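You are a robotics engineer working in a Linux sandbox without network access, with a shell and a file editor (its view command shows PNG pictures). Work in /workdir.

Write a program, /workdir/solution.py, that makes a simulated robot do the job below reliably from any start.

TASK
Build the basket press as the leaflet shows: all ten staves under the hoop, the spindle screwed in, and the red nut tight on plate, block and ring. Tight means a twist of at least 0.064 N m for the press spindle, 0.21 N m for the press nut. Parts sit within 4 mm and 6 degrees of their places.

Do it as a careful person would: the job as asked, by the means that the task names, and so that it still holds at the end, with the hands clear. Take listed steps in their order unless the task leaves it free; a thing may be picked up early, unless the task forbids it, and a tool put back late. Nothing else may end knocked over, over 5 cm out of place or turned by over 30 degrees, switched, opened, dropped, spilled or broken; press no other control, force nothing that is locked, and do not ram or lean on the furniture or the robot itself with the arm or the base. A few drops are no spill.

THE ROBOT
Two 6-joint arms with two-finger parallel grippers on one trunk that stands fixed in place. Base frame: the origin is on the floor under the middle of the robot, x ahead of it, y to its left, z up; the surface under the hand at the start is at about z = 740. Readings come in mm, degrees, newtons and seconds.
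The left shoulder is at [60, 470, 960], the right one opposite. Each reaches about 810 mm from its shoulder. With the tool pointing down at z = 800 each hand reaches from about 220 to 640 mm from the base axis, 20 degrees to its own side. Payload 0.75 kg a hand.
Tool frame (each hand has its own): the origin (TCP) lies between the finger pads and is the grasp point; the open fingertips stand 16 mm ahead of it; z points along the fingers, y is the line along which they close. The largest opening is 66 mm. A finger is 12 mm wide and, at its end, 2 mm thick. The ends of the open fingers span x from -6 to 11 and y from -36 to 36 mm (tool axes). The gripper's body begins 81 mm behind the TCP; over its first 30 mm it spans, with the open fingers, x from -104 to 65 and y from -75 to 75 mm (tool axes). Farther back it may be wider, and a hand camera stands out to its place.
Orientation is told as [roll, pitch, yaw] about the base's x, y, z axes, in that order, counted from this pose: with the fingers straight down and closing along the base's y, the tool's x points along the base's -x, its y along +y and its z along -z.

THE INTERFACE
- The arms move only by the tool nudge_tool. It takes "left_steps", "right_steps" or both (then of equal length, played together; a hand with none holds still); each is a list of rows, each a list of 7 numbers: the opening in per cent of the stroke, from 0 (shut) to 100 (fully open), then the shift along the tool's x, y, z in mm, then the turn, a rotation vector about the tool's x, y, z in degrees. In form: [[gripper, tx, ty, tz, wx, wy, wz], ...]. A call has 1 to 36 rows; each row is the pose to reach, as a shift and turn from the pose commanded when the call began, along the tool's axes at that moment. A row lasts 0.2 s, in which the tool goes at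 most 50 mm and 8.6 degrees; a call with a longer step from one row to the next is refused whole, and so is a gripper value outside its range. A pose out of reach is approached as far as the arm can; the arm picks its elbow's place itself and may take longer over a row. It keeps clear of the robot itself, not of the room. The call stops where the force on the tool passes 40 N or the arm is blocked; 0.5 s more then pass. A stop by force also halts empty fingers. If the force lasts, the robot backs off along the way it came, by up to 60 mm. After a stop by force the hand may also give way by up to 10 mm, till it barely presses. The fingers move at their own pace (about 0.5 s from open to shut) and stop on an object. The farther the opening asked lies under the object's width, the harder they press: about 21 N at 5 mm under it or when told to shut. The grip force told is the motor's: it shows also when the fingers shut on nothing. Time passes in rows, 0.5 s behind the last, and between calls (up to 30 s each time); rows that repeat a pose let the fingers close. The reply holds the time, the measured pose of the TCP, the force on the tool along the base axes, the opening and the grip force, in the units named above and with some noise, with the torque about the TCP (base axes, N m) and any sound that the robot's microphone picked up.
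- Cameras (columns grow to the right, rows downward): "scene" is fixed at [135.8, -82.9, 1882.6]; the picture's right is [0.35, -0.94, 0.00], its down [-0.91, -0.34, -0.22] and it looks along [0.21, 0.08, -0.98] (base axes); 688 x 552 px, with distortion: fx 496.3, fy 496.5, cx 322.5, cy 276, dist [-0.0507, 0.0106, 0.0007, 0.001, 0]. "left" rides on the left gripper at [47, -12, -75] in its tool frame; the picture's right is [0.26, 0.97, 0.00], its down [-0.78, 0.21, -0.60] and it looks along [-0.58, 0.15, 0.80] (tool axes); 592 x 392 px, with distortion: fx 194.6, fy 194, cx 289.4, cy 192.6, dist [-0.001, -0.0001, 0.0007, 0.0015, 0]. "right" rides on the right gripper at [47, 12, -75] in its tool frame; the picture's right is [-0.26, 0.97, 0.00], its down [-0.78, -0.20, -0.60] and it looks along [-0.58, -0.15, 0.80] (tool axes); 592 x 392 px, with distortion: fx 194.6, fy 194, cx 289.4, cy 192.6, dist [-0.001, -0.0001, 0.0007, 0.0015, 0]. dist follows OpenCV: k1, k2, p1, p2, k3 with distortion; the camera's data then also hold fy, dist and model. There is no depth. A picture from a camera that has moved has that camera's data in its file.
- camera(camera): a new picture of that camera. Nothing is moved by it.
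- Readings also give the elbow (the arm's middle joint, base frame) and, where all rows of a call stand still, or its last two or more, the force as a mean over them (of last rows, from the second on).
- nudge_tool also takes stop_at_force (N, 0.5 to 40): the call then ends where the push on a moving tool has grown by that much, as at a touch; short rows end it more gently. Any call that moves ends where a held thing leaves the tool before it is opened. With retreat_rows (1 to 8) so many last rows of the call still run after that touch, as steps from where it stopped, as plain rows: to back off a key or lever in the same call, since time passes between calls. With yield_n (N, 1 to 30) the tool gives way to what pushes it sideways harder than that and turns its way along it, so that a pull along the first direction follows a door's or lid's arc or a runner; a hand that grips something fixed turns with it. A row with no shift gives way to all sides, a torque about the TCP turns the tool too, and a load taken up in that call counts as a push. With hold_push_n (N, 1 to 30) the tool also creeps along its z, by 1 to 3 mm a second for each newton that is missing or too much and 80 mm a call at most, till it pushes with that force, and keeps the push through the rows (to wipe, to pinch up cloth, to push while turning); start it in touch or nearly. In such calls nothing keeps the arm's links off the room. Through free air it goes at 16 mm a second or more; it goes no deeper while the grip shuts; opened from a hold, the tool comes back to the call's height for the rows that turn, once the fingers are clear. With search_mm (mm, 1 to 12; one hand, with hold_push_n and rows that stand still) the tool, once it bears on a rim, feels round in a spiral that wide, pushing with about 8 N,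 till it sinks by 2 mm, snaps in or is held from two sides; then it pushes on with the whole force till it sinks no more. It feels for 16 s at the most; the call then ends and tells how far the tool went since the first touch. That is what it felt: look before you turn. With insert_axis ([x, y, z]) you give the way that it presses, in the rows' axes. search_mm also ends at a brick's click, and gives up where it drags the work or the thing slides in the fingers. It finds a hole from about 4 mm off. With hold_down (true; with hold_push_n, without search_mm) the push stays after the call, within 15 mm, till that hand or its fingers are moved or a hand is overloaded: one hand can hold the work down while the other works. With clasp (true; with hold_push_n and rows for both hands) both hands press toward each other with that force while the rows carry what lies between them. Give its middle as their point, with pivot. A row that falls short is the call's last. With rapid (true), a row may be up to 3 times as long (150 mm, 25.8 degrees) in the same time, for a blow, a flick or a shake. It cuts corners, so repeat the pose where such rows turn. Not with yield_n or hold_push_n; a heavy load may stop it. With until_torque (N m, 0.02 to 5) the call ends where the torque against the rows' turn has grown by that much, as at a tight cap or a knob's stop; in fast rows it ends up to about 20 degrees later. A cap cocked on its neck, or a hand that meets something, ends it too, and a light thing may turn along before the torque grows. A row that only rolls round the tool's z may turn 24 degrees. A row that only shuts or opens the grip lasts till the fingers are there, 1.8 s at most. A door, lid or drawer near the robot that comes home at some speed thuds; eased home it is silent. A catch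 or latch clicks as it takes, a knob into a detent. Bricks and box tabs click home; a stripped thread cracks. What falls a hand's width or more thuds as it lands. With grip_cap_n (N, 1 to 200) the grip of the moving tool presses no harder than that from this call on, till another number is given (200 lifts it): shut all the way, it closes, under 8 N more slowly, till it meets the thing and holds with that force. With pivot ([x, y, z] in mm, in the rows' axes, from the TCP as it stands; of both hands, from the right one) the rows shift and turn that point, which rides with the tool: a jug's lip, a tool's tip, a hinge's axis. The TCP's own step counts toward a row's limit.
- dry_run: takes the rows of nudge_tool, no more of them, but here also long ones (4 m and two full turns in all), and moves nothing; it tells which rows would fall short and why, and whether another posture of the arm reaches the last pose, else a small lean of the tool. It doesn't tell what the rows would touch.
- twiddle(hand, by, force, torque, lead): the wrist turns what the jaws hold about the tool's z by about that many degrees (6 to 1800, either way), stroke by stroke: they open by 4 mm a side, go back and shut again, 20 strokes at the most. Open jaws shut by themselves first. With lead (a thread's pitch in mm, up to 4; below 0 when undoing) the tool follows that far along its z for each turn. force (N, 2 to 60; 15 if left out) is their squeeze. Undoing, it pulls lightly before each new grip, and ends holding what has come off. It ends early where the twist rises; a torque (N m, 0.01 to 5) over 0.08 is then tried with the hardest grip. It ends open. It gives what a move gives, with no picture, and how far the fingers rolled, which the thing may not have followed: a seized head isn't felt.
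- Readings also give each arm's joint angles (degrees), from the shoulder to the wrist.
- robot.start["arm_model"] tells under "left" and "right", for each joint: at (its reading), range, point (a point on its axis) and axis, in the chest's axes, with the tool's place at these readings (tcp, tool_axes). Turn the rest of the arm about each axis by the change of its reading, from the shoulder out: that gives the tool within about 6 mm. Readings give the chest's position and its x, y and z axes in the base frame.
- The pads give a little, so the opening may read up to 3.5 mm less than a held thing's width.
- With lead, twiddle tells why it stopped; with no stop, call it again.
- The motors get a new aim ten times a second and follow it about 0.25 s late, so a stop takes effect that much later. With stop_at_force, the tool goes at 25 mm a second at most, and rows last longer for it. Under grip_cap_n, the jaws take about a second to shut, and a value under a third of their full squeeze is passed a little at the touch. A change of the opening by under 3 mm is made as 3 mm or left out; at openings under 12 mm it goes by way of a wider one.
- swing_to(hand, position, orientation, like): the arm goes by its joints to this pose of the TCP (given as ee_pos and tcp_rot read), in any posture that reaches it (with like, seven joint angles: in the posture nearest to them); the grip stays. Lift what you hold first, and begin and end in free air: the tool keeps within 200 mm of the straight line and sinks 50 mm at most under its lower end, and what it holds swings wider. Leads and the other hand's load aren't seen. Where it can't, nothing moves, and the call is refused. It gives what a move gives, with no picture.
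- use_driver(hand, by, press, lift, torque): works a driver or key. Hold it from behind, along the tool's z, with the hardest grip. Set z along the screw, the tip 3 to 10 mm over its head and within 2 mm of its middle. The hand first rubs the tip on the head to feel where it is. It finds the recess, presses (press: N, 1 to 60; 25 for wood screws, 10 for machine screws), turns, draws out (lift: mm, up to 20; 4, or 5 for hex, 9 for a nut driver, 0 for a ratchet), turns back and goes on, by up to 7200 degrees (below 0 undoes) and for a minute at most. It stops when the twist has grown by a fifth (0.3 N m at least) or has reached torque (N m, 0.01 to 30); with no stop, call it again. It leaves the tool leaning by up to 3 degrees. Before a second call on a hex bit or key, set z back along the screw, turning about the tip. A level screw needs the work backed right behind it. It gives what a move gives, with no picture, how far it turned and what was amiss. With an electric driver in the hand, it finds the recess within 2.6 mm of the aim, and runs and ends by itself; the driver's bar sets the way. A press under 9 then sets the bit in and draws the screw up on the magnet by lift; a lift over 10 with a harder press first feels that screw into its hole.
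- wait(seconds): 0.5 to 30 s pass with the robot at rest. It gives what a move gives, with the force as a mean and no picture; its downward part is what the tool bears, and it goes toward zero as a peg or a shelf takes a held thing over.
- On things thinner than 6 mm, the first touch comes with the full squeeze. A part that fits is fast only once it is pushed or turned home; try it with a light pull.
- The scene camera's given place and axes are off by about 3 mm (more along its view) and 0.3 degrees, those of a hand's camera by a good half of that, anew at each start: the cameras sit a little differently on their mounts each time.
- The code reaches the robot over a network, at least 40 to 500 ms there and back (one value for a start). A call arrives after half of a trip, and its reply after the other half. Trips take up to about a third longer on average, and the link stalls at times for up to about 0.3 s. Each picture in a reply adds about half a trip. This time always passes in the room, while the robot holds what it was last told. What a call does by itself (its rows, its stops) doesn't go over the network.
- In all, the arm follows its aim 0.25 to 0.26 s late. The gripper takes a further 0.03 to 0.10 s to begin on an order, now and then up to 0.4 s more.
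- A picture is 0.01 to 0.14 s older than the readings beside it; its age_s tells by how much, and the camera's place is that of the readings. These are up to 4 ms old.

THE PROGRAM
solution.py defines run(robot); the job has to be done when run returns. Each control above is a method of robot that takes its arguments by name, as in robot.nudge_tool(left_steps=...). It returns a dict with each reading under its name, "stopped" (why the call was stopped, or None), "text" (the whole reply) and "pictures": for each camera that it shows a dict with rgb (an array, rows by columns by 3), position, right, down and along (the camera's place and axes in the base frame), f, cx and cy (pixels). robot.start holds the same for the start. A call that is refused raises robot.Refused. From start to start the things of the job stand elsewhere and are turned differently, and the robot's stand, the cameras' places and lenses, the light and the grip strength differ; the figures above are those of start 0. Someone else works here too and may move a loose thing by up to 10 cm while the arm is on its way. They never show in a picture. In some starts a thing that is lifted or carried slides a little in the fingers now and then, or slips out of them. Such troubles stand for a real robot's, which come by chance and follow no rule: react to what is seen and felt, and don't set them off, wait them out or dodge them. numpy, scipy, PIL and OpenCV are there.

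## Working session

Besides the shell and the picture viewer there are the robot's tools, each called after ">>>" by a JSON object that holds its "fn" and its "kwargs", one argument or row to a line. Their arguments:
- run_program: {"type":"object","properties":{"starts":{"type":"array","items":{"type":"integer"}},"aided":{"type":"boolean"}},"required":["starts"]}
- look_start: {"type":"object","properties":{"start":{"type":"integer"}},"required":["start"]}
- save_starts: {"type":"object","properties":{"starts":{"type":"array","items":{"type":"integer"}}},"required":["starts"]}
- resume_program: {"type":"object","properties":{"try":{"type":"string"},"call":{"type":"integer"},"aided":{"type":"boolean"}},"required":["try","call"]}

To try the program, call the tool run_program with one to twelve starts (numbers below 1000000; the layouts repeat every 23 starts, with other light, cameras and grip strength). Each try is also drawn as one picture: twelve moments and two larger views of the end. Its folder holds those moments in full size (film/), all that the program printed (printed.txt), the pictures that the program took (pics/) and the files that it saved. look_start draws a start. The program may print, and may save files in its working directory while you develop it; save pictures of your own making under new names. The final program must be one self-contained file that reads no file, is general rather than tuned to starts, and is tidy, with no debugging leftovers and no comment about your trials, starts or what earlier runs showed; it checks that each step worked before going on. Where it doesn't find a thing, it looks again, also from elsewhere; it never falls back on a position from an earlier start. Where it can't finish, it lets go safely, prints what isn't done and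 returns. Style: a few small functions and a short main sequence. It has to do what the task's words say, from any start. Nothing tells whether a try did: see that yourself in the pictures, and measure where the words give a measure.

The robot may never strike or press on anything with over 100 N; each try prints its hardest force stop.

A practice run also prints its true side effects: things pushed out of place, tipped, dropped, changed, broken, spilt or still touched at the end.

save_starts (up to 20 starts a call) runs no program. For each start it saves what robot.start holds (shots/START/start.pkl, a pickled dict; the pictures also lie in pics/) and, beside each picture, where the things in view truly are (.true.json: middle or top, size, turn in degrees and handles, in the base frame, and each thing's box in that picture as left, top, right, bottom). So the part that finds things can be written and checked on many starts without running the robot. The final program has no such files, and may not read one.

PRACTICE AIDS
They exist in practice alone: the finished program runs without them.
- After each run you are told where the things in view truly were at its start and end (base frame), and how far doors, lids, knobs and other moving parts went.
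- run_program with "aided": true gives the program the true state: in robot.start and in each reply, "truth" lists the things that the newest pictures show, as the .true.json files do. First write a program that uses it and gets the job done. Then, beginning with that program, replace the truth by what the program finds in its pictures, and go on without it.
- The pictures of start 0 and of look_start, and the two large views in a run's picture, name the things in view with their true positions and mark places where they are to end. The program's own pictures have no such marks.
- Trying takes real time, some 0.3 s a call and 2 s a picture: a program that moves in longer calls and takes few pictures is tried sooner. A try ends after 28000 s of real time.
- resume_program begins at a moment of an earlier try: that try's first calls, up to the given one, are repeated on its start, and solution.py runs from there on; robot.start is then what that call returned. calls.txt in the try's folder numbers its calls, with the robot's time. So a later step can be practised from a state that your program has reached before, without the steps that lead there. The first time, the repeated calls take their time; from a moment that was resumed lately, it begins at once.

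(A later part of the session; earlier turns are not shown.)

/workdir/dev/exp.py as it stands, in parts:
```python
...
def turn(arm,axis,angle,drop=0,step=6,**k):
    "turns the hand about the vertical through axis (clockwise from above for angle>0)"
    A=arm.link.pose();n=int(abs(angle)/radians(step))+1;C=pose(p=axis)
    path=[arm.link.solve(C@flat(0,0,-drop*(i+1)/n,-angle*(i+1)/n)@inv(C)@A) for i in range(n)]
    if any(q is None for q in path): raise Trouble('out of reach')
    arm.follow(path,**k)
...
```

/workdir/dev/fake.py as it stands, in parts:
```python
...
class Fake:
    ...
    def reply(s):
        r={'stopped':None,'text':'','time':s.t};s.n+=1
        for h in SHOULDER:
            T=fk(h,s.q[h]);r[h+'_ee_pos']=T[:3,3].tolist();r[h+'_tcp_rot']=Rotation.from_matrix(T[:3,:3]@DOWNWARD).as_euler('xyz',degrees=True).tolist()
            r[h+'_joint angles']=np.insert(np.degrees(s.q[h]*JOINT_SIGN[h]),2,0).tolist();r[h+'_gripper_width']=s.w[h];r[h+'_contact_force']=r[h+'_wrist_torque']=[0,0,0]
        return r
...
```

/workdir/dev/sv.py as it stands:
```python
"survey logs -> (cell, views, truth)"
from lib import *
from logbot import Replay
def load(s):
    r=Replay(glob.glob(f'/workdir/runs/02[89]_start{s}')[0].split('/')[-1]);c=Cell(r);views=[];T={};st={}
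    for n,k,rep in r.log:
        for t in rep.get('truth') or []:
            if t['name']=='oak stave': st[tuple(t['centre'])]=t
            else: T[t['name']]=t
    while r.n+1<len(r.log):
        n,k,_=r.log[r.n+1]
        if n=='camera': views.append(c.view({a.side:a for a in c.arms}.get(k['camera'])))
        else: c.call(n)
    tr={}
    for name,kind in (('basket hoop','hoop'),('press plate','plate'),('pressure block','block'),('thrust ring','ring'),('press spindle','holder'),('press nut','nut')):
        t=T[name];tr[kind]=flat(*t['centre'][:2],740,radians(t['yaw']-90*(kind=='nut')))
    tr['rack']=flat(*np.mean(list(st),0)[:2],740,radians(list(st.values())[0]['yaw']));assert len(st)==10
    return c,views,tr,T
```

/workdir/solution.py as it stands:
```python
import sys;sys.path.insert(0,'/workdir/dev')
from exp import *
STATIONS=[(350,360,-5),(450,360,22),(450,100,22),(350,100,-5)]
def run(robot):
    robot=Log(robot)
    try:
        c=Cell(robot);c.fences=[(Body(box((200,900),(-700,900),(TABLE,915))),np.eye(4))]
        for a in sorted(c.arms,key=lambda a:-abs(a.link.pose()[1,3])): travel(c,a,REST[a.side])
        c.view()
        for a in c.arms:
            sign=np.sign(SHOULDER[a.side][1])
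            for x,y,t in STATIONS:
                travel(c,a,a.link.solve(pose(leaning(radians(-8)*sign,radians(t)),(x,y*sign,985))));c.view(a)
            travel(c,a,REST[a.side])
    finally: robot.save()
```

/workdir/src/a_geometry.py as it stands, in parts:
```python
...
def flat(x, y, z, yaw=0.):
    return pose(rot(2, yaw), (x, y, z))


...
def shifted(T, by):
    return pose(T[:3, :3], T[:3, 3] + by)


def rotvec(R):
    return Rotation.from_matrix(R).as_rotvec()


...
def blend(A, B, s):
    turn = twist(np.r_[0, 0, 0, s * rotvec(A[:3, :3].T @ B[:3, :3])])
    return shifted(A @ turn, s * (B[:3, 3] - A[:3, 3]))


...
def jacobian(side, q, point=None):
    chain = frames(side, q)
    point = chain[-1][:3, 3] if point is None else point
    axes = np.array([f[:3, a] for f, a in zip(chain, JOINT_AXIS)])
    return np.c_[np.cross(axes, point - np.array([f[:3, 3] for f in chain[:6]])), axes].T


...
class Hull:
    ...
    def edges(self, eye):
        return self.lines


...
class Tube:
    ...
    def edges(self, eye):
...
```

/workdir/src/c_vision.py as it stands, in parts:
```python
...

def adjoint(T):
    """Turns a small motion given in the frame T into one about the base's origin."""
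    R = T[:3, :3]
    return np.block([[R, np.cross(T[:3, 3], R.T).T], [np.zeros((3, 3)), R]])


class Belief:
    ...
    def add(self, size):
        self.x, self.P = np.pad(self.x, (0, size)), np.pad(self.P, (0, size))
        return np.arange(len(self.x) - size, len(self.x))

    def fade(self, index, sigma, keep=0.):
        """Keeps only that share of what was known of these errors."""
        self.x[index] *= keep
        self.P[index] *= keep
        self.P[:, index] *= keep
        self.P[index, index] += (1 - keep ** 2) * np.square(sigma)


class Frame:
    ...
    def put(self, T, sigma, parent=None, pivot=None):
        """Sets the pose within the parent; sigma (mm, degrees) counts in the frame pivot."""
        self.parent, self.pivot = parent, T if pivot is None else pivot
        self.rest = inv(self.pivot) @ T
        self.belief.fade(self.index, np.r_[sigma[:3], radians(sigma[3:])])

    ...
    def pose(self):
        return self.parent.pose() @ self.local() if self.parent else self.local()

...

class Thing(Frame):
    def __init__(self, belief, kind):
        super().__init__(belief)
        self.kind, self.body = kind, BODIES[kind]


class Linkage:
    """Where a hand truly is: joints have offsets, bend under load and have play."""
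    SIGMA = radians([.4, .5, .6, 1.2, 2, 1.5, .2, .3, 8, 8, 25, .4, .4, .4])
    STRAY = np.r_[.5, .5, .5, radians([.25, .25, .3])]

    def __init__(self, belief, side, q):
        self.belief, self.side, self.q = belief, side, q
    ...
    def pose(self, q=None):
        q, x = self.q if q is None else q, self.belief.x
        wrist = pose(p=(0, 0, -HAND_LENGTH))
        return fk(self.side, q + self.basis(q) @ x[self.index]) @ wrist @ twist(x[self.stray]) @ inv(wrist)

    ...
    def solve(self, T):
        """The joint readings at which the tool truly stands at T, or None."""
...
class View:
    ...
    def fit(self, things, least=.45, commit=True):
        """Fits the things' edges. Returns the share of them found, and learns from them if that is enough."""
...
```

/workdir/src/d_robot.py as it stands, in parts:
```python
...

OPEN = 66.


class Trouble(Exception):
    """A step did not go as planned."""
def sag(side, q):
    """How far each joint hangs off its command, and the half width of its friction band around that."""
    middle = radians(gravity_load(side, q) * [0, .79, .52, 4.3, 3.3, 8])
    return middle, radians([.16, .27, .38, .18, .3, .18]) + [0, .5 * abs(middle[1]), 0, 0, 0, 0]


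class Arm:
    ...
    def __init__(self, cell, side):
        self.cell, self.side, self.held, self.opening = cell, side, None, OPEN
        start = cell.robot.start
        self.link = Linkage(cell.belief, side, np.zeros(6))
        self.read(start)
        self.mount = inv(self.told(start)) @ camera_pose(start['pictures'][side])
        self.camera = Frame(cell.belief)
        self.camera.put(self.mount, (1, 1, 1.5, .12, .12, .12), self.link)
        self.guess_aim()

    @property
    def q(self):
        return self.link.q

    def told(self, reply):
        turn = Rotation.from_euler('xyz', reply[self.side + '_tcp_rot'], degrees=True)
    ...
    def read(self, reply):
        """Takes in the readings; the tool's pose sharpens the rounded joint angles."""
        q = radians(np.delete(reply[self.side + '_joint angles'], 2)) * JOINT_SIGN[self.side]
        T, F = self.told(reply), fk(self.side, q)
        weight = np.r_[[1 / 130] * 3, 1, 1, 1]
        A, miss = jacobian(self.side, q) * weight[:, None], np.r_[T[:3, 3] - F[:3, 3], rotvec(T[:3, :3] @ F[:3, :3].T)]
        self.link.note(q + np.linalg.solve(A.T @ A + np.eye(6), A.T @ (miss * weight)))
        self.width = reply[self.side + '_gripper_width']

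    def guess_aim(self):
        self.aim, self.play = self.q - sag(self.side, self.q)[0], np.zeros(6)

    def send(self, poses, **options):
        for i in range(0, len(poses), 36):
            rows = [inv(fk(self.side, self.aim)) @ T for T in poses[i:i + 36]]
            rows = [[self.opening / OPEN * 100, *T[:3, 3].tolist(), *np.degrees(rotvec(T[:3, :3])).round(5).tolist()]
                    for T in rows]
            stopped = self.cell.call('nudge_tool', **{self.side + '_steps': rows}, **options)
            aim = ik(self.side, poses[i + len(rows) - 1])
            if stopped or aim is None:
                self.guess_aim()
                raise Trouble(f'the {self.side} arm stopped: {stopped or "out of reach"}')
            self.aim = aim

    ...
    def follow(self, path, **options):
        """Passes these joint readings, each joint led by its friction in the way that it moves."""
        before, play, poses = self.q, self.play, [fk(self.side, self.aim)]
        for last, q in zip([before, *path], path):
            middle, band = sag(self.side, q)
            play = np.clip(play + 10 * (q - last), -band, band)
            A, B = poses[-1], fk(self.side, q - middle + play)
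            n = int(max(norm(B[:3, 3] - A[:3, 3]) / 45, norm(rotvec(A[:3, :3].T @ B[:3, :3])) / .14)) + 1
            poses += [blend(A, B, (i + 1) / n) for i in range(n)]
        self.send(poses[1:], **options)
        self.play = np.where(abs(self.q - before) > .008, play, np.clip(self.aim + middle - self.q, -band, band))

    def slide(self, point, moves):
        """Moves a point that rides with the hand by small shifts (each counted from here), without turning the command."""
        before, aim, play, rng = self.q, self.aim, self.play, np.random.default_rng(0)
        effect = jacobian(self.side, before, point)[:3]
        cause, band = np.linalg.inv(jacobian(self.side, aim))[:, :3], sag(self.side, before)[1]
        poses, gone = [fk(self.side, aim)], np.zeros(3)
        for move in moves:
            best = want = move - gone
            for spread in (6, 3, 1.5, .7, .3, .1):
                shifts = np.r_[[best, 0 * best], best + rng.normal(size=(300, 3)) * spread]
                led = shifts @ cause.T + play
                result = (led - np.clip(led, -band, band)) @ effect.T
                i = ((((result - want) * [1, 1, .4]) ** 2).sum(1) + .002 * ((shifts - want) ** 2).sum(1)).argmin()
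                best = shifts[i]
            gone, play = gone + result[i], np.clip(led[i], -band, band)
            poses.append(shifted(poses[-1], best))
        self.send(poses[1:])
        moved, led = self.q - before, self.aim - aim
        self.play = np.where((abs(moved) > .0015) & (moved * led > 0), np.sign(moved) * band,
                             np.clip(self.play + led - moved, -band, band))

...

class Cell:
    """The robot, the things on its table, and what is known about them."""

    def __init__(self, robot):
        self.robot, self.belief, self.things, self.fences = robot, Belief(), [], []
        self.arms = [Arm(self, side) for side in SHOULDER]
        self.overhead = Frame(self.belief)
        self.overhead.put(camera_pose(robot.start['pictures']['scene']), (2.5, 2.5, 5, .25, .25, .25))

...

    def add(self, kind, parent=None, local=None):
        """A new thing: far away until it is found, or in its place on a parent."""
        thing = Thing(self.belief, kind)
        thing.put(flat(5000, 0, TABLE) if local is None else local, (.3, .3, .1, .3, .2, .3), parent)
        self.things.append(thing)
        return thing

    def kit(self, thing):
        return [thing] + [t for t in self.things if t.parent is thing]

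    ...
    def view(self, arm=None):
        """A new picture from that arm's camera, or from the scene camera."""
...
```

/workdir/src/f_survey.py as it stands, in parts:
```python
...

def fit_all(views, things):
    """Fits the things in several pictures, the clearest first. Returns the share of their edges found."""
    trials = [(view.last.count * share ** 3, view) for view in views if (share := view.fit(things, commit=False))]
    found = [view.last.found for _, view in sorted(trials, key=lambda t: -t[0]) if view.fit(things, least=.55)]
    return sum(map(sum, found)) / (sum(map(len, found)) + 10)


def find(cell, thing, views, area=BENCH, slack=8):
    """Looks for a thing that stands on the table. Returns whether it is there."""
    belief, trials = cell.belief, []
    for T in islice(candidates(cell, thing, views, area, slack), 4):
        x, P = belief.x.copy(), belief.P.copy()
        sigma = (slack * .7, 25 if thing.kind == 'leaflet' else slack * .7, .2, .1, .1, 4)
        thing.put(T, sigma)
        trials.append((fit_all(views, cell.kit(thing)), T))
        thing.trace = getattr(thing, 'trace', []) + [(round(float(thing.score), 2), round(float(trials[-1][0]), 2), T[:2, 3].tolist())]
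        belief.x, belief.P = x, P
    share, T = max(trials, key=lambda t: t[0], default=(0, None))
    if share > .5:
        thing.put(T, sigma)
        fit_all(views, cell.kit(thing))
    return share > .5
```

```bash
cd /workdir && for r in 019 020 021 022 024 025 026; do echo "=== $r"; cat runs/${r}_*/solution.py; done; echo; head -c 5000 runs/025_*/o.txt
```

```text
=== 019
import sys;sys.path.insert(0,'/workdir/dev')
from exp import *
def run(robot):
    robot=Log(robot)
    try:
        c,W=restore(robot,'018_start0/turned',52);L,R=c.arms;s=W['spindle'];base=W['base']
        goal=lambda h:tf(base.pose(),(0,0,FLOOR+h))
        def obs(tag):
            c.belief.P[s.index[:3],s.index[:3]]+=[.1,.1,2];fit(c.view(L),[s,base],tag);say('  err',s.pose()[:3,3]-goal(0),s.pose()[:3,2],truth(c,'spindle'))
        R.grip(26);R.held=None;s.put(flat(0,0,FLOOR-1),(.3,.3,1,1.5,1.5,.1),base);obs('free');say(text(c))
        g=GRIPS['spindle'][5];at=lambda a:s.pose()@flat(0,0,0,a)@g.tool
        ok=[a for a in range(-90,180,2) if R.link.solve(at(radians(a))) is not None];say('reach',ok[0],ok[-1])
        a0,a1=radians(ok[-1]-6),radians(ok[0]+6)
        def arc(a,b,drop=0,**k):
            n=int(abs(b-a)/radians(7))+1
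            R.follow([R.link.solve(shifted(at(a+(b-a)*(i+1)/n),-UP*drop*(i+1)/n)) for i in range(n)],**k)
        now=lambda:heading(R.link.pose()[:3,2])-heading(base.pose()[:3,0])
        for k in range(8):
            arc(now(),a0);e=err(R.link.pose(),at(a0));R.grip(0,grip_cap_n=200);w=R.width
            arc(a0,a1,.5);say('stroke',k,e[:3],w,err(R.link.pose(),at(a1))[:3],feel(c,R),truth(c,'spindle'))
            R.grip(26);obs('s')
        checkpoint(c,W,'strokes')
    finally: robot.save()
=== 020
import sys;sys.path.insert(0,'/workdir/dev')
from exp import *
def run(robot):
    robot=Log(robot)
    try:
        c,W=restore(robot,'019_start0/strokes',94);L,R=c.arms;s=W['spindle'];base=W['base']
        goal=lambda h:tf(base.pose(),(0,0,FLOOR+h))
        def obs(tag):
            s.put(flat(0,0,FLOOR+(s.pose()[:3,3]-goal(0))[2]),(.3,.3,2,.1,.1,.1),base);fit(c.view(L),[s,base],tag);say('  err',s.pose()[:3,3]-goal(0),truth(c,'spindle'))
        obs('s')
        g=GRIPS['spindle'][5];at=lambda a:s.pose()@flat(0,0,0,a)@g.tool
        a0,a1=radians(82),radians(10)
        def arc(a,b,drop=0,**k):
            n=int(abs(b-a)/radians(7))+1
            R.follow([R.link.solve(shifted(at(a+(b-a)*(i+1)/n),-UP*drop*(i+1)/n)) for i in range(n)],**k)
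        now=lambda:heading(R.link.pose()[:3,2])-heading(base.pose()[:3,0])
        for k in range(17):
            arc(now(),a0);R.grip(0)
            arc(a0,a1,.4);say('stroke',k,err(R.link.pose(),at(a1)),feel(c,R),truth(c,'spindle'))
            if k in(0,16): say(text(c))
            R.grip(26)
            if k%4==3: obs('s')
            if k==7: checkpoint(c,W,'late')
        obs('s');checkpoint(c,W,'tight')
    finally: robot.save()
=== 021
import sys;sys.path.insert(0,'/workdir/dev')
from exp import *
NAMES=dict(plate='plate',block='block',ring='thrust',nut='nut')
def put_on(c,W,arm,name,z,top,drop,gs=None):
    t=W[name];base=W['base'];s=W['spindle'];seat=lambda:base.pose()@flat(0,0,z)
    sp_things=c.things;c.things=[x for x in sp_things if x is not s]
    g,G,G2=best(c,arm,t,gs or GRIPS[name],t.pose(),seat(),10,top-z+6,release=drop);c.things=sp_things
    pick(c,arm,t,G,g,8);say('  truth',truth(c,NAMES[name]),t.pose()[:3,3])
    S=G2@inv(G)
    tool=lambda h:shifted(seat()@S,h*UP)@inv(t.local())
    h0=top-z
    travel(c,arm,arm.link.solve(tool(h0+30)));fit(c.view(arm),[t,base,s],'far');line(arm,tool(h0+5))
    foot=lambda:t.pose()[:3,3];goal=lambda h:tf(seat(),(0,0,h))
    for h in (4,3):
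        fit(c.view(arm),[t,s,base],'own');say('  err',foot()-goal(0),t.pose()[:3,2],truth(c,NAMES[name]))
        nudge_to(arm,foot,goal(h0+h))
    for h in (0,-4,-8):
        if h0+h<drop: break
        nudge_to(arm,foot,goal(h0+h),.1,1);say('  down',h,foot()-goal(h0),feel(c,arm),truth(c,NAMES[name]))
    if name=='nut': return
    line(arm,tool(drop),5);say('  low',foot()-goal(0),feel(c,arm),truth(c,NAMES[name]))
    release(c,arm,g,base,flat(0,0,z)@S,(.5,.5,1,.3,.3,1));say(text(c)[-200:] if 'sound' in text(c) else '')
    fit(c.view(arm),[t,s,base],'after');say('  final',foot()-goal(0),truth(c,NAMES[name]))
def run(robot):
    robot=Log(robot)
    try:
        c,W=restore(robot,'020_start0/tight',168);L,R=c.arms;s=W['spindle'];base=W['base']
        s.put(flat(0,0,FLOOR-10),(.3,.3,.5,.1,.1,.1),base)
        line(R,shifted(R.link.pose(),Space(c,R).way_out(R.link.pose(),26,None,50)));fit(c.view(R),[s,base],'sp');say(s.pose()[:3,3])
        top=FLOOR+136
        put_on(c,W,R,'plate',FLOOR,top,3)
        put_on(c,W,R,'block',FLOOR+88,top,3)
        put_on(c,W,R,'ring',FLOOR+110,top,3)
        checkpoint(c,W,'stack')
    finally: robot.save()
=== 022
import sys;sys.path.insert(0,'/workdir/dev')
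from exp import *
NAMES=dict(plate='plate',block='block',ring='thrust',nut='nut')
def put_on(c,W,arm,name,z,top,drop,gs=None):
    t=W[name];base=W['base'];s=W['spindle'];seat=lambda:base.pose()@flat(0,0,z)
    sp_things=c.things;c.things=[x for x in sp_things if x is not s]
    g,G,G2=best(c,arm,t,gs or GRIPS[name],t.pose(),seat(),10,top-z+45,release=drop);c.things=sp_things
    pick(c,arm,t,G,g,8);say('  truth',truth(c,NAMES[name]),t.pose()[:3,3])
    S=G2@inv(G)
    tool=lambda h:shifted(seat()@S,h*UP)@inv(t.local())
    h0=top-z
    travel(c,arm,arm.link.solve(tool(h0+22)));fit(c.view(arm),[t,base,s],'far');line(arm,tool(h0+5))
    foot=lambda:t.pose()[:3,3];goal=lambda h:tf(seat(),(0,0,h))
    for h in (4,3):
        fit(c.view(arm),[t,s,base],'own');say('  err',foot()-goal(0),t.pose()[:3,2],truth(c,NAMES[name]))
        nudge_to(arm,foot,goal(h0+h))
    for h in (0,-4,-8):
        if h0+h<drop: break
        nudge_to(arm,foot,goal(h0+h),.1,1);say('  down',h,foot()-goal(h0),feel(c,arm),truth(c,NAMES[name]))
    if name=='nut': return
    line(arm,tool(drop),5);say('  low',foot()-goal(0),feel(c,arm),truth(c,NAMES[name]))
    release(c,arm,g,base,flat(0,0,z)@S,(.5,.5,1,.3,.3,1));say(text(c)[-200:] if 'sound' in text(c) else '')
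    fit(c.view(arm),[t,s,base],'after');say('  final',foot()-goal(0),truth(c,NAMES[name]))
def run(robot):
    robot=Log(robot)
    try:
        c,W=restore(robot,'020_start0/tight',168);L,R=c.arms;s=W['spindle'];base=W['base']
        s.put(flat(0,0,FLOOR-10),(.3,.3,.5,.1,.1,.1),base)
        line(R,shifted(R.link.pose(),Space(c,R).way_out(R.link.pose(),26,None,50)));fit(c.view(R),[s,base],'sp');say(s.pose()[:3,3])
        top=FLOOR+136
        put_on(c,W,R,'plate',FLOOR,top,3)
        put_on(c,W,R,'block',FLOOR+88,top,3)
        put_on(c,W,R,'ring',FLOOR+110,top,3)
        checkpoint(c,W,'stack')
    finally: robot.save()
=== 024
import sys;sys.path.insert(0,'/workdir/dev')
from exp import *
def run(robot):
    robot=Log(robot)
    try:
        c,W=restore(robot,'022_start0/stack',261);L,R=c.arms;s=W['spindle'];base=W['base'];t=W['nut'];arm=R
        travel(c,L,L.link.solve(aimed(L,(543,37,900),radians(-50),radians(55),280)))
        g=family(30,44,5,14,azimuth=radians(-20),tilts=(40,))[0]
        pick(c,R,t,g.tool,g,8);say('  truth',truth(c,'nut'),t.pose()[:3,3])
        top=FLOOR+136;seat=lambda h,a=86:base.pose()@flat(0,0,top+h,radians(a))
        tool=lambda h,a=86:seat(h,a)@inv(t.local())
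        travel(c,arm,arm.link.solve(tool(14)));fit(c.view(arm),[t,base,s,W['ring'],W['block']],'far');line(arm,tool(5))
        foot=lambda:t.pose()[:3,3];goal=lambda h:seat(h)[:3,3]
        for h in (4,3):
            fit(c.view(arm),[t,s,base,W['ring'],W['block']],'own');say('  err',foot()-goal(0),t.pose()[:3,2],truth(c,'nut'))
            nudge_to(arm,foot,goal(h))
        checkpoint(c,W,'hover')
        for h in (0,-3,-6,-9):
            nudge_to(arm,foot,goal(h),.1,1);say('  down',h,foot()-goal(0),feel(c,arm),truth(c,'nut'))
        for k in range(3):
            turn(arm,goal(0),radians(14),.5);say('  turned',foot()-goal(0),feel(c,arm),truth(c,'nut'))
        c.belief.P[t.index[:3],t.index[:3]]+=1;fit(c.view(arm),[t,s,base,W['ring'],W['block']],'turned');say('  err',foot()-goal(0))
        release(c,arm,g,base,inv(base.pose())@pose(rot(2,heading(t.pose()[:3,0])),goal((foot()-goal(0))[2])),(.3,.3,2,.3,.3,4))
        fit(c.view(arm),[t,s,base,W['ring'],W['block']],'after');fit(c.view(L),[t,s,base,W['ring'],W['block']],'obs');say('  final',foot()-goal(0),np.degrees(heading(t.pose()[:3,0])),truth(c,'nut'))
        checkpoint(c,W,'started')
    finally: robot.save()
=== 025
import sys;sys.path.insert(0,'/workdir/dev')
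from exp import *
def run(robot):
    robot=Log(robot)
    try:
        c,W=restore(robot,'024_start0/started',299);L,R=c.arms;s=W['spindle'];base=W['base'];t=W['nut']
        travel(c,R,R.link.solve(aimed(R,(543,37,900),radians(60),radians(60),300)))
        L.grip(0);z0=FLOOR+131;r=37
        at=lambda a,dz=0:base.pose()@flat(r*cos(radians(a)),r*sin(radians(a)),max(z0-4*(240-a)/360,FLOOR+120)+dz)@pinch(radians(-42),radians(40),7,17.5)
        travel(c,L,L.link.solve(at(285,40)));line(L,at(285));a=285
        def crank(b,step=10,**k):
            nonlocal a
            n=int(abs(a-b)/step+.99);L.follow([L.link.solve(at(a+(b-a)*(i+1)/n)) for i in range(n)],**k);a=b
            e=L.link.pose()[:3,3]-at(a)[:3,3];tan=np.array([sin(radians(a)),-cos(radians(a)),0]);rad=np.array([cos(radians(a)),sin(radians(a)),0])
            F=np.array(c.robot.log[-1][2]['left_contact_force'])
            say(a,'lag %.1f out %.1f z %.1f Ft %.1f'%(-e@tan,e@rad,e[2],-F@tan),feel(c,L),truth(c,'nut'),truth(c,'spindle'))
        c.view(R)
        for b in range(195,-620,-90): crank(b)
        checkpoint(c,W,'near')
        try:
            for b in range(a-15,-1000,-15): crank(b,5)
        except Trouble as e: say(e,text(c),truth(c,'nut'))
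    finally: robot.save()
=== 026
import sys;sys.path.insert(0,'/workdir/dev')
from exp import *
def run(robot):
    robot=Log(robot)
    try:
        c,W=restore(robot,'025_start0/near',315);L,R=c.arms;s=W['spindle'];base=W['base'];t=W['nut']
        r=38;a=-615
        at=lambda a,dz=0:base.pose()@flat(r*cos(radians(a)),r*sin(radians(a)),max(FLOOR+126.5-2*(-615-a)/360,FLOOR+120)+dz)@pinch(radians(-42),radians(35),3,17.5)
        def crank(b,step=10,**k):
            nonlocal a
            n=int(abs(a-b)/step+.99);L.follow([L.link.solve(at(a+(b-a)*(i+1)/n)) for i in range(n)],**k);a=b
            e=L.link.pose()[:3,3]-at(a)[:3,3];tan=np.array([sin(radians(a)),-cos(radians(a)),0]);rad=np.array([cos(radians(a)),sin(radians(a)),0])
            F=np.array(c.robot.log[-1][2]['left_contact_force'])
            say(a,(a+180)%360-180,'lag %.1f out %.1f z %.1f Ft %.1f'%(-e@tan,e@rad,e[2],-F@tan),feel(c,L),truth(c,'nut'),truth(c,'spindle'))
        c.view(R)
        for b in range(-705,-1700,-90): crank(b)
        checkpoint(c,W,'near')
        try:
            for b in range(a-15,-2200,-15): crank(b,5)
        except Trouble as e: say(e,text(c),truth(c,'nut'))
    finally: robot.save()

195 lag 1.3 out -1.1 z 5.4 Ft 6.8 F [ 4.6 -5.8  2.1] T [ 0.1   0.04 -0.03] w 0.0 [] [([545.0, 35.0, 926.0], 81.0, 0)] [([545.0, 35.0, 845.0], -92.0, 0)]
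105 lag 3.5 out -2.0 z -0.3 Ft 3.7 F [-4.7  3.1 -0.8] T [-0.09 -0.07  0.  ] w 0.0 [] [([545.0, 35.0, 925.0], -2.0, 0)] [([545.0, 35.0, 845.0], -92.0, 0)]
15 lag 0.8 out 0.3 z -1.1 Ft 5.6 F [-5.4  4.3 -0.1] T [-0.08 -0.06 -0.01] w 0.0 [] [([545.0, 35.0, 925.0], -93.0, 0)] [([545.0, 35.0, 845.0], -92.0, 0)]
-75 lag 9.4 out -4.1 z 5.4 Ft 5.6 F [ 7.  -4.6  0.9] T [0.06 0.13 0.  ] w 0.0 [] [([545.0, 35.0, 924.0], 178.0, 0)] [([545.0, 35.0, 845.0], -92.0, 0)]
-165 lag 0.9 out -3.8 z 9.6 Ft 5.6 F [ 5.2 -4.4  2.2] T [ 0.12  0.03 -0.03] w 0.0 [] [([545.0, 35.0, 924.0], 83.0, 0)] [([545.0, 35.0, 845.0], -92.0, 0)]
-255 lag 2.8 out -0.7 z 0.2 Ft 4.0 F [-5.   3.2  0.4] T [-0.02 -0.12 -0.01] w 0.0 [] [([545.0, 35.0, 923.0], -2.0, 0)] [([545.0, 35.0, 845.0], -92.0, 0)]
-345 lag 1.0 out -0.4 z -0.5 Ft 5.3 F [-3.9  4.4 -0.4] T [-0.1  -0.07 -0.05] w 0.0 [] [([545.0, 35.0, 923.0], -93.0, 0)] [([545.0, 35.0, 845.0], -92.0, 0)]
-435 lag 9.5 out -2.6 z 6.2 Ft 5.7 F [ 7.  -4.   0.8] T [ 0.11  0.06 -0.06] w 0.0 [] [([545.0, 35.0, 922.0], 177.0, 0)] [([545.0, 35.0, 845.0], -92.0, 0)]
-525 lag 1.6 out -3.3 z 9.9 Ft 6.0 F [ 6.  -4.6  2.3] T [ 0.11  0.02 -0.02] w 0.0 [] [([545.0, 35.0, 922.0], 80.0, 0)] [([545.0, 35.0, 845.0], -92.0, 0)]
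-615 lag 3.6 out -2.2 z 0.8 Ft 2.9 F [-3.9  3.2 -0.2] T [-0.02 -0.11 -0.02] w 0.0 [] [([545.0, 35.0, 922.0], -1.0, 0)] [([545.0, 35.0, 845.0], -92.0, 0)]
CHECKPOINT near 315
-630 lag 2.5 out -1.7 z 0.1 Ft 5.0 F [-5.   2.9 -0.2] T [-0.04 -0.11  0.01] w 0.0 [] [([545.0, 35.0, 921.0], -18.0, 0)] [([545.0, 35.0, 845.0], -92.0, 0)]
-645 lag 2.1 out -2.1 z -0.8 Ft 6.3 F [-5.9  2.3  0.1] T [-0.06 -0.1   0.  ] w 0.0 [] [([545.0, 35.0, 921.0], -33.0, 0)] [([545.0, 35.0, 845.0], -92.0, 0)]
-660 lag 1.1 out -0.9 z -1.6 Ft 6.5 F [-5.5  3.5  0.2] T [-0.05 -0.1   0.03] w 0.0 [] [([545.0, 35.0, 921.0], -48.0, 0)] [([545.0, 35.0, 845.0], -92.0, 0)]
-675 lag 0.7 out 0.4 z -1.3 Ft 6.1 F [-4.2  4.4  0.3] T [-0.09 -0.03  0.02] w 0.0 [] [([545.0, 35.0, 921.0], -64.0, 0)] [([545.0, 35.0, 845.0], -92.0, 0)]
-690 lag 0.4 out -0.6 z -1.2 Ft 6.3 F [-4.2  4.8 -0.7] T [-0.08 -0.08  0.01] w 0.0 [] [([545.0, 35.0, 921.0], -80.0, 0)] [([545.0, 35.0, 845.0], -92.0, 0)]
-705 lag 0.5 out 0.6 z -1.6 Ft 6.1 F [-5.7  4.8 -0.3] T [-0.11 -0.06  0.02] w 0.0 [] [([545.0, 35.0, 921.0], -94.0, 0)] [([545.0, 35.0, 845.0], -92.0, 0)]
-720 lag 5.2 out 3.6 z -0.4 Ft 5.2 F [-4.8  5.2  0.5] T [-0.07 -0.06 -0.03] w 0.0 [] [([545.0, 35.0, 921.0], -102.0, 0)] [([545.0, 35.0, 845.0], -92.0, 0)]
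-735 lag 10.6 out 5.2 z 2.0 Ft 3.4 F [-3.   4.3  0.3] T [-0.11 -0.04 -0.02] w 0.0 [] [([545.0, 35.0, 921.0], -109.0, 0)] [([545.0, 35.0, 845.0], -92.0, 0)]
-750 lag 14.8 out 3.8 z 3.6 Ft 3.9 F [-2.2  5.8  0.9] T [-0.09  0.   -0.06] w 0.0 [] [([545.0, 35.0, 921.0], -117.0, 0)] [([545.0, 35.0, 845.0], -92.0, 0)]
-765 lag 15.6 out 0.4 z 4.2 Ft 2.1 F [0.9 2.  3.2] T [ 0.03  0.12 -0.04] w 0.0 [] [([545.0, 35.0, 921.0], -137.0, 0)] [([545.0, 35.0, 845.0], -92.0, 0)]
-780 lag 9.4 out -1.0 z 6.1 Ft 2.8 F [ 5.3 -3.6  1.4] T [0.   0.06 0.01] w 0.0 [] [([545.0, 35.0, 921.0], -170.0, 0)] [([545.0, 35.0, 845.0], -92.0, 0)]
-795 lag 10.9 out -3.8 z 8.1 Ft 6.1 F [ 7.7 -5.2  0.8] T [0.1  0.11 0.  ] w 0.0 [] [([545.0, 35.0, 921.0], 179.0, 0)] [([545.0, 35.0, 845.0], -92.0, 0)]
-810 lag 8.0 out -4.8 z 11.0 Ft 6.2 F [ 6.2 -4.9  3.3] T [ 0.07  0.14 -0.03] w 0.0 [] [([545.0, 35.0, 921.0], 166.0, 0)] [([545.0, 35.0, 845.0], -92.0, 0)]
-825 lag 6.2 out -5.3 z 10.6 Ft 7.1 F [ 6.5 -3.1  2.1] T [ 0.07  0.07 -0.01] w 0.0 [] [([545.0, 35.0, 920.0], 149.0, 0)] [([545.0, 35.0, 845.0], -92.0, 0)]
-840 lag 5.1 out -6.6 z 10.7 Ft 8.8 F [ 7.2 -5.1  3. ] T [ 0.07  0.08 -0.01] w 0.0 [] [([545.0, 35.0, 920.0], 131.0, 0)] [([545.0, 35.0, 845.0], -92.0, 0)]
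-855 lag 3.3 out -6.9 z 10.9 Ft 8.1 F [ 7.5 -3.9  2.5] T [ 0.1   0.03 -0.06] w 0.0 [] [([545.0, 35.0, 920.0], 109.0, 0)] [([545.0, 35.0, 845.0], -92.0, 0)]
-870 lag 1.2 out -5.6 z 10.6 Ft 7.3 F [ 6.3 -4.8  1.7] T [ 0.11  0.07 -0.05] w 0.0 [] [([545.0, 35.0, 920.0], 91.0, 0)] [([545.0, 35.0, 845.0], -92.0, 0)]
-885 lag 2.2 out -3.1 z 9.7 Ft 5.5 F [ 4.1 -4.6  2.3] T [ 0.14  0.07 -0.03] w 0.0 [] [([545.0, 35.0, 920.0], 79.0, 0)] [([545.0, 35.0, 845.0], -92.0, 0)]
-900 lag 1.5 out -3.3 z 9.5 Ft 6.7 F [ 7.  -6.7  1.8] T [ 0.12  0.07 -0.07] w 0.0 [] [([545.0, 35.0, 920.0], 65.0, 0)] [([545.0, 35.0, 845.0], -92.0, 0)]
-915 lag 2.0 out -4.4 z 10.6 Ft 5.8 F [ 8.6 -8.3  1.7] T [ 0.12 -0.01 -0.04] w 0.0 [] [([545.0, 35.0, 920.0], 54.0, 0)] [([545.0, 35.0, 845.0], -92.0, 0)]
-930 lag 3.7 out -2.9 z 11.0 Ft 2.5 F [ 4.7 -5.6  2.2] T [ 0.13  0.04 -0.01] w 0.0 [] [([545.0, 35.0, 920.0], 44.0, 0)] [([545.0, 35.0, 845.0], -92.0, 0)]
-945 lag 2.0 out -1.8 z 7.7 Ft 2.1 F [-1.4 -1.6  1.8] T [-0.03 -0.07 -0.02] w 0.0 [] [([545.0, 35.0, 920.0], 28.0, 0)] [([545.0, 35.0, 845.0], -92.0, 0)]
-960 lag 4.0 out 0.2 z -1.3 Ft 
```

```bash
cd /workdir && for r in 017 018 023 024; do echo "=== $r"; cut -c1-220 runs/${r}_*/o.txt | head -50; done; tail -22 runs/023_*/calls.txt | cut -c1-160; ls -la --time-style=full-iso runs/028_start*/o.txt runs/028_start*/log.pkl runs/028_start*/solution.py 2>/dev/null | cut -c30-
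```

```text
=== 017
  fit scene 0.81 n=117 z=2.7 [0.81]
  fit cal 0.75 n=144 z=1.4 [0.75]
  fit calst 0.64 n=44 z=1.9 
  fit cal 0.75 n=153 z=2.6 [0.75]
  fit calst 0.65 n=103 z=1.4 
  fit cal 0.68 n=122 z=1.7 [0.68]
  fit calst 0.52 n=31 z=1.7 
  fit cal 0.79 n=161 z=2.8 [0.79]
  fit calst 0.68 n=131 z=2.1 
choose spindle 2.3587063959152905 50.0 -0.766044443118978
pick out [ 25.63 -28.46  32.14] gap 8.225079144866616
  fit pre 0.79 n=50 z=1.6 [0.94, 0.33]
  fit near 0.93 n=62 z=2.5 [0.97, 0.62]
  at [ 0.05 -0.54 -0.19] [-0.43 -0.32  0.21 -0.02 -0.37 -0.26]
  width 12.7 [ 1.22  0.17 -0.55 -0.09  0.37  0.33]
  lift out [ 0.  0. 24.]
  fit held 0.98 n=40 z=1.8 [0.98]
  inhand [ 0.52  0.18  0.3   0.25  0.39 -0.24]
  fit far 0.84 n=65 z=1.1 [0.76, 0.94]
  fit obs 0.68 n=136 z=3.1 [0.56, 0.71]
  fit own 0.87 n=118 z=2.7 [0.71, 0.95]
  err [-2.36  0.2   2.24]
  fit obs 0.67 n=132 z=1.8 [0.46, 0.72]
  err [-2.72 -0.23  2.49] [0. 0. 1.]
  fit own 0.88 n=118 z=0.8 [0.76, 0.93]
  err [-0.06 -1.13  1.69]
  fit obs 0.71 n=144 z=0.6 [0.47, 0.77]
  err [-0.1  -1.19  1.74] [0.   0.01 1.  ]
=== 018
  fit o 0.73 n=149 z=1.4 [0.58, 0.76]
  err [-0.93  0.63  5.37] [0.   0.01 1.  ]
  down 1 [-0.22  0.82  3.02] F [-3.6 -2.  -0.3] T [-0.05  0.02  0.03] w 12.7 []
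  down -2 [ 1.81  0.34 -1.04] F [ 0.1 -1.9  4.7] T [-0.08  0.08  0.05] w 12.5 []
  down -5 [ 1.99  0.8  -1.17] F [-0.6 -1.2  4.2] T [-0.09  0.13  0.05] w 12.4 []
  down -8 [ 3.43  2.51 -1.32] F [3.5 1.  6.9] T [-0.12  0.1   0.02] w 12.2 []
  down -11 [ 3.6   2.5  -1.18] F [10.7  9.6  2.9] T [0.06 0.03 0.06] w 12.2 []
  down -14 [ 6.05  4.43 -1.  ] F [15.7 16.   5.2] T [ 0.11 -0.03  0.08] w 12.2 []
  fit in 0.63 n=127 z=2.6 [0.35, 0.69]
  err [ 5.58  1.28 -1.28] [-0.03 -0.02  1.  ]
CHECKPOINT in 47
span [52, 24]
  turned [ 6.21  2.63 -1.48] F [ 6.2  4.5 -0.5] T [-0.03  0.13  0.  ] w 12.2 []
  turned [ 6.11  3.21 -1.75] F [-4.2 -3.2  1.3] T [0.14 0.02 0.  ] w 12.2 []
  turned [ 5.93  3.78 -2.  ] F [ 0.6 -0.2  0. ] T [ 0.18 -0.01  0.03] w 12.2 []
  turned [ 6.34  3.05 -2.33] F [ 0.2 -2.3  0.4] T [ 0.08 -0.01  0.06] w 12.1 []
  fit turned 0.65 n=132 z=1.4 [0.46, 0.69]
  err [ 6.82  0.53 -2.53] [-0.04 -0.03  1.  ]
CHECKPOINT turned 52
=== 023
pick out [-50.71  -0.   108.76] gap -17.680066130025807
  fit pre 1.00 n=23 z=1.1 [1.0]
=== 024
pick out [-36.54 -20.26  49.79] gap 4.6165068970775565
  fit pre 0.62 n=26 z=1.5 [0.62]
  fit near 0.74 n=45 z=2.1 [0.74]
  at [-0.72 -0.41 -0.3 ] [-0.83  0.02  0.3  -0.46  0.16 -0.08]
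  width 28.4 [ 0.51  0.58 -0.3   0.26 -0.23  0.17]
  lift out [-19.95 -10.76  27.97]
  fit held 0.71 n=35 z=2.4 [0.71]
  inhand [-0.98  0.1   1.54  0.14 -1.21  0.24]
  truth [([386.0, 33.0, 780.0], 138.0, 1)] [387.53  34.39 765.55]
  fit far 0.71 n=154 z=1.5 
  fit own 0.74 n=162 z=1.8 
  err [-0.57  0.09 -4.75] [0.01 0.   1.  ] [([543.0, 33.0, 929.0], 175.0, 0)]
  fit own 0.74 n=164 z=0.7 
  err [ 0.39 -0.58  3.35] [0.01 0.01 1.  ] [([544.0, 32.0, 937.0], 175.0, 0)]
CHECKPOINT hover 287
  down 0 [-0.63  0.63  4.05] F [-4.7 -4.  -2.3] T [-0.06  0.    0.  ] w 28.3 [] [([543.0, 32.0, 937.0], 175.0, 0)]
  down -3 [0.77 1.76 3.34] F [-0.8 -0.1 -1.4] T [-0.08  0.   -0.01] w 28.3 [] [([544.0, 33.0, 936.0], 175.0, 1)]
  down -6 [ 0.32  1.69 -5.32] F [6.8 6.4 2.7] T [-0.06  0.01  0.02] w 28.3 [] [([544.0, 33.0, 928.0], 175.0, 0)]
  down -9 [ 0.3   1.86 -4.61] F [ 3.5  3.8 -0.8] T [ 0.01 -0.01  0.02] w 28.3 [] [([544.0, 34.0, 928.0], 174.0, 4)]
  turned [ 1.93  1.89 -5.72] F [4.4 4.8 0.9] T [-0.16  0.14 -0.02] w 28.3 [] [([545.0, 35.0, 927.0], 160.0, 5)]
  turned [ 2.82  1.96 -6.5 ] F [-7.4 -8.6  1.3] T [0.04 0.03 0.04] w 28.3 [] [([545.0, 35.0, 926.0], 147.0, 0)]
  turned [ 2.44  1.57 -6.92] F [ -9.3 -10.6   2.6] T [0.1  0.06 0.07] w 28.3 [] [([545.0, 35.0, 926.0], 133.0, 0)]
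  fit turned 0.72 n=155 z=2.0 
  err [ 3.37  1.6  -7.94]
  leave [-28.38 -12.96  39.07]
  fit after 0.64 n=120 z=1.2 
  fit obs 0.59 n=101 z=2.2 
  final [ 0.13 -0.04 -7.04] 46.57373909394804 [([545.0, 35.0, 926.0], 133.0, 0)]
CHECKPOINT started 299
246 412.2 s nudge_tool
247 412.5 s camera
248 413.9 s nudge_tool
249 415.0 s nudge_tool
250 416.1 s nudge_tool
251 416.4 s camera
252 417.8 s nudge_tool
253 418.9 s nudge_tool
254 420.1 s nudge_tool
255 421.2 s nudge_tool
256 422.6 s nudge_tool
257 423.9 s nudge_tool
258 425.5 s nudge_tool
259 427.5 s nudge_tool
260 429.1 s nudge_tool
261 429.4 s camera
262 431.7 s swing_to
263 434.6 s swing_to
264 436.5 s nudge_tool
265 439.1 s swing_to
266 439.4 s camera
267 442.8 s nudge_tool
193 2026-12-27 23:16:33.593116424 +0000 runs/028_start0/log.pkl
653 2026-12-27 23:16:06.376281634 +0000 runs/028_start0/solution.py
189 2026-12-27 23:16:13.405117331 +0000 runs/028_start1/log.pkl
653 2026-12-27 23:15:43.632128383 +0000 runs/028_start1/solution.py
189 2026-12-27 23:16:28.741116642 +0000 runs/028_start10/log.pkl
653 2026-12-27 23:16:01.084528985 +0000 runs/028_start10/solution.py
206 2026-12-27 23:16:29.773116595 +0000 runs/028_start11/log.pkl
653 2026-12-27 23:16:04.710173348 +0000 runs/028_start11/solution.py
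181 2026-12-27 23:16:42.021116045 +0000 runs/028_start2/log.pkl
653 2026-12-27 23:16:19.859714703 +0000 runs/028_start2/solution.py
184 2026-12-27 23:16:09.597117502 +0000 runs/028_start3/log.pkl
653 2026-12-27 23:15:43.822862574 +0000 runs/028_start3/solution.py
194 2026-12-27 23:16:47.749115788 +0000 runs/028_start4/log.pkl
653 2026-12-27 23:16:24.040069373 +0000 runs/028_start4/solution.py
241 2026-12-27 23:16:42.477116025 +0000 runs/028_start5/log.pkl
653 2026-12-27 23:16:22.035822726 +0000 runs/028_start5/solution.py
202 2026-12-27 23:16:28.389116658 +0000 runs/028_start6/log.pkl
653 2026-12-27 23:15:58.593913741 +0000 runs/028_start6/solution.py
216 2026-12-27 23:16:45.189115903 +0000 runs/028_start7/log.pkl
653 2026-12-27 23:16:21.635650913 +0000 runs/028_start7/solution.py
213 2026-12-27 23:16:05.661117678 +0000 runs/028_start8/log.pkl
653 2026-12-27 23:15:41.663718096 +0000 runs/028_start8/solution.py
214 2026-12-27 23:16:15.781117224 +0000 runs/028_start9/log.pkl
653 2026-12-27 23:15:44.069034582 +0000 runs/028_start9/solution.py
```

```bash
cd /workdir && cp -r src /tmp/src_bak_0 && python3 - <<'E'
import re
def sub(f,a,b,n=1):
    s=open(f).read();assert s.count(a)>=1,(f,a);open(f,'w').write(s.replace(a,b) if n==0 else s.replace(a,b,n))
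V='src/c_vision.py'
sub(V,'''class Thing(Frame):
    def __init__(self, belief, kind):
        super().__init__(belief)
        self.kind, self.body = kind, BODIES[kind]
''','''class Thing(Frame):
    """Something on the table, in a hand, or standing by its depth in a parent thing."""

    def __init__(self, belief, kind):
        super().__init__(belief)
        self.kind, self.body, self.depth = kind, BODIES[kind], 0.

    def loosen(self, scale):
        """Allows for its having moved a little in the ways that its support lets it."""
        sigma = IN_HAND if isinstance(self.parent, Linkage) else IN_SEAT if self.parent else ON_TABLE
        self.belief.loosen(self.index, scale * np.r_[sigma[:3], radians(sigma[3:])])
''')
sub(V,'''        self.P[index, index] += (1 - keep ** 2) * np.square(sigma)
''','''        self.loosen(index, np.sqrt(1 - keep ** 2) * sigma)

    def loosen(self, index, sigma):
        self.P[index, index] += np.square(sigma)
''')
sub(V,'''def adjoint(T):''','''ON_TABLE, IN_HAND, IN_SEAT = (2.5, 2.5, .1, .05, .05, 2), (1.2, .3, 1.2, .5, 1.5, .5), (.5, .5, 1.5, .8, .8, 1)


def adjoint(T):''')
open(V,'a').write('''

def fit_all(views, things):
    """Fits the things in several pictures, the clearest first. Returns the share of their edges found."""
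    if len(views) > 1:
        trials = [(view.last.count * share ** 3, view) for view in views if (share := view.fit(things, commit=False))]
        views = [view for _, view in sorted(trials, key=lambda trial: -trial[0])]
    found = [view.last.found for view in views if view.fit(things) is not None]
    return sum(map(sum, found)) / (sum(map(len, found)) + 5)


def refit(views, things):
    """As fit_all, but takes the first thing to have moved where that explains clearly more edges."""
    belief, best = things[0].belief, (-1,)
    x, P = belief.x, belief.P
    for scale in (0, 2, 5):
        belief.x, belief.P = x.copy(), P.copy()
        things[0].loosen(scale)
        share = fit_all(views, things)
        if share > best[0] + .08:
            best = share, belief.x, belief.P
        if best[0] > .72:
            break
    share, belief.x, belief.P = best
    return share
''')
R='src/d_robot.py'
sub(R,'''        self.width = reply[self.side + '_gripper_width']
''','''        self.width, self.force = reply[self.side + '_gripper_width'], np.array(reply[self.side + '_contact_force'])
''')
sub(R,'''    def send(self, poses, **options):
''','''    def send(self, poses, **options):
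        """Commands these poses in turn. Returns whether the torque given as a limit ended the move."""
''')
sub(R,'''                self.guess_aim()
                raise Trouble(f'the {self.side} arm stopped: {stopped or "out of reach"}')
            self.aim = aim
''','''                self.guess_aim()
                if stopped and 'torque grew' in stopped:
                    return True
                raise Trouble(f'the {self.side} arm stopped: {stopped or "out of reach"}')
            self.aim = aim
        return False
''')
sub(R,'''        self.send(poses[1:], **options)
        self.play = np.where(abs(self.q - before) > .008, play, np.clip(self.aim + middle - self.q, -band, band))
''','''        if self.send(poses[1:], **options):
            return True
        self.play = np.where(abs(self.q - before) > .008, play, np.clip(self.aim + middle - self.q, -band, band))
        return False

    def trace(self, poses, **options):
        """Takes the tool through these true poses."""
        path = [self.link.solve(T) for T in poses]
        if any(q is None for q in path):
            raise Trouble(f'a place is out of the {self.side} arm\\'s reach')
        return self.follow(path, **options)

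    def line(self, T, step=10):
        A = self.link.pose()
        n = int(max(norm(T[:3, 3] - A[:3, 3]) / step, norm(rotvec(A[:3, :3].T @ T[:3, :3])) / .06)) + 1
        self.trace([blend(A, T, (i + 1) / n) for i in range(n)])
''')
s=open(R).read()
a=s.index('    def slide(self');b=s.index('class Cell')
s=s[:a]+'''    def slide(self, point, shift):
        """Moves a point that rides with the hand by a small shift, without turning the command."""
        before, aim, play, rng = self.q, self.aim, self.play, np.random.default_rng(0)
        effect = jacobian(self.side, before, point)[:3]
        cause, band = np.linalg.inv(jacobian(self.side, aim))[:, :3], sag(self.side, before)[1]
        poses, gone = [fk(self.side, aim)], np.zeros(3)
        for move in np.linspace(gone, shift, int(norm(shift) / 3) + 3)[1:]:
            best = want = move - gone
            for spread in (6, 3, 1.5, .7, .3, .1):
                shifts = np.r_[[best, 0 * best], best + rng.normal(size=(300, 3)) * spread]
                led = shifts @ cause.T + play
                result = (led - np.clip(led, -band, band)) @ effect.T
                i = ((((result - want) * [1, 1, .4]) ** 2).sum(1) + .002 * ((shifts - want) ** 2).sum(1)).argmin()
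                best = shifts[i]
            gone, play = gone + result[i], np.clip(led[i], -band, band)
            poses.append(shifted(poses[-1], best))
        self.send(poses[1:])
        moved, led = self.q - before, self.aim - aim
        self.play = np.where((abs(moved) > .0015) & (moved * led > 0), np.sign(moved) * band,
                             np.clip(self.play + led - moved, -band, band))

    def settle(self, point, goal, tolerance=.5):
        """Brings a point, given in the tool's frame, to the goal, going by the readings."""
        for _ in range(3):
            at = tf(self.link.pose(), point)
            if norm((goal - at) * [1, 1, .4]) > tolerance:
                self.slide(at, goal - at)


'''+s[b:]
s=s.replace('''    def add(self, kind, parent=None, local=None):
        """A new thing: far away until it is found, or in its place on a parent."""
        thing = Thing(self.belief, kind)
        thing.put(flat(5000, 0, TABLE) if local is None else local, (.3, .3, .1, .3, .2, .3), parent)
''','''    def add(self, kind, parent=None, local=NOWHERE, depth=0.):
        """A new thing: far away until it is found, or in its place in a parent."""
        thing = Thing(self.belief, kind)
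        thing.put(local, (.3, .3, .1, .3, .2, .3), parent)
        thing.depth = depth
''').replace('OPEN = 66.\n','OPEN = 66.\nNOWHERE = flat(5000, 0, TABLE)\n')
s=s.replace('''    def kit(self, thing):
''','''    def the(self, kind):
        return next(thing for thing in self.things if thing.kind == kind)

    def kit(self, thing):
''')
open(R,'w').write(s)
E
grep -n "def fit(self" -A12 src/c_vision.py | head -20; cat dev/t14.py
```

```text
235:    def fit(self, things, least=.45, commit=True):
236-        """Fits the things' edges. Returns the share of them found, and learns from them if that is enough."""
237-        link = self.camera.parent
238-        if link is None:
239-            return self.adjust(things, least, commit)
240-        now = link.q
241-        link.note(self.stances[link][0])
242-        share = self.adjust(things, least, commit)
243-        link.note(now)
244-        return share
245-
246-    def adjust(self, things, least, commit):
247-        belief = self.camera.belief
from sv import *
def overlay(v,things,size=200,scale=4,bare=False):
    C=v.eye();L=[]
    for t in things:
        T=t.pose();P=tf(T,v.pieces(t.body,T,C,5));L+=list(v.project(P,C))
    c=np.array(L)[:,1];c=(c.min(0)+c.max(0))/2;h,w=v.image.shape[:2]
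    x0=int(np.clip(c[0]-size/2,0,w-size));y0=int(np.clip(c[1]-size/2,0,h-size))
    return paint(v.picture['rgb'],[] if bare else [((0,255,0),L)],scale,(x0,y0,x0+size,y0+size),.8)
if __name__=='__main__':
  ims=[]
  for s,kind,k,size in ((13,'holder',6,100),(3,'holder',6,100),(3,'rack',2,200),(21,'rack',3,200),(15,'rack',2,200),(17,'rack',3,200)):
    c,views=pickle.load(open(f'/tmp/sv{s}.pkl','rb'));th=[t for t in c.things if t.kind==kind]
    views[k].fit(th+[t for t in c.things if t.parent is th[0]],.3)
    ims+=[overlay(views[k],th,size,480//size if size<200 else 2.4,b) for b in (1,0)]
  sheet(ims,'view/a.png',4)
```

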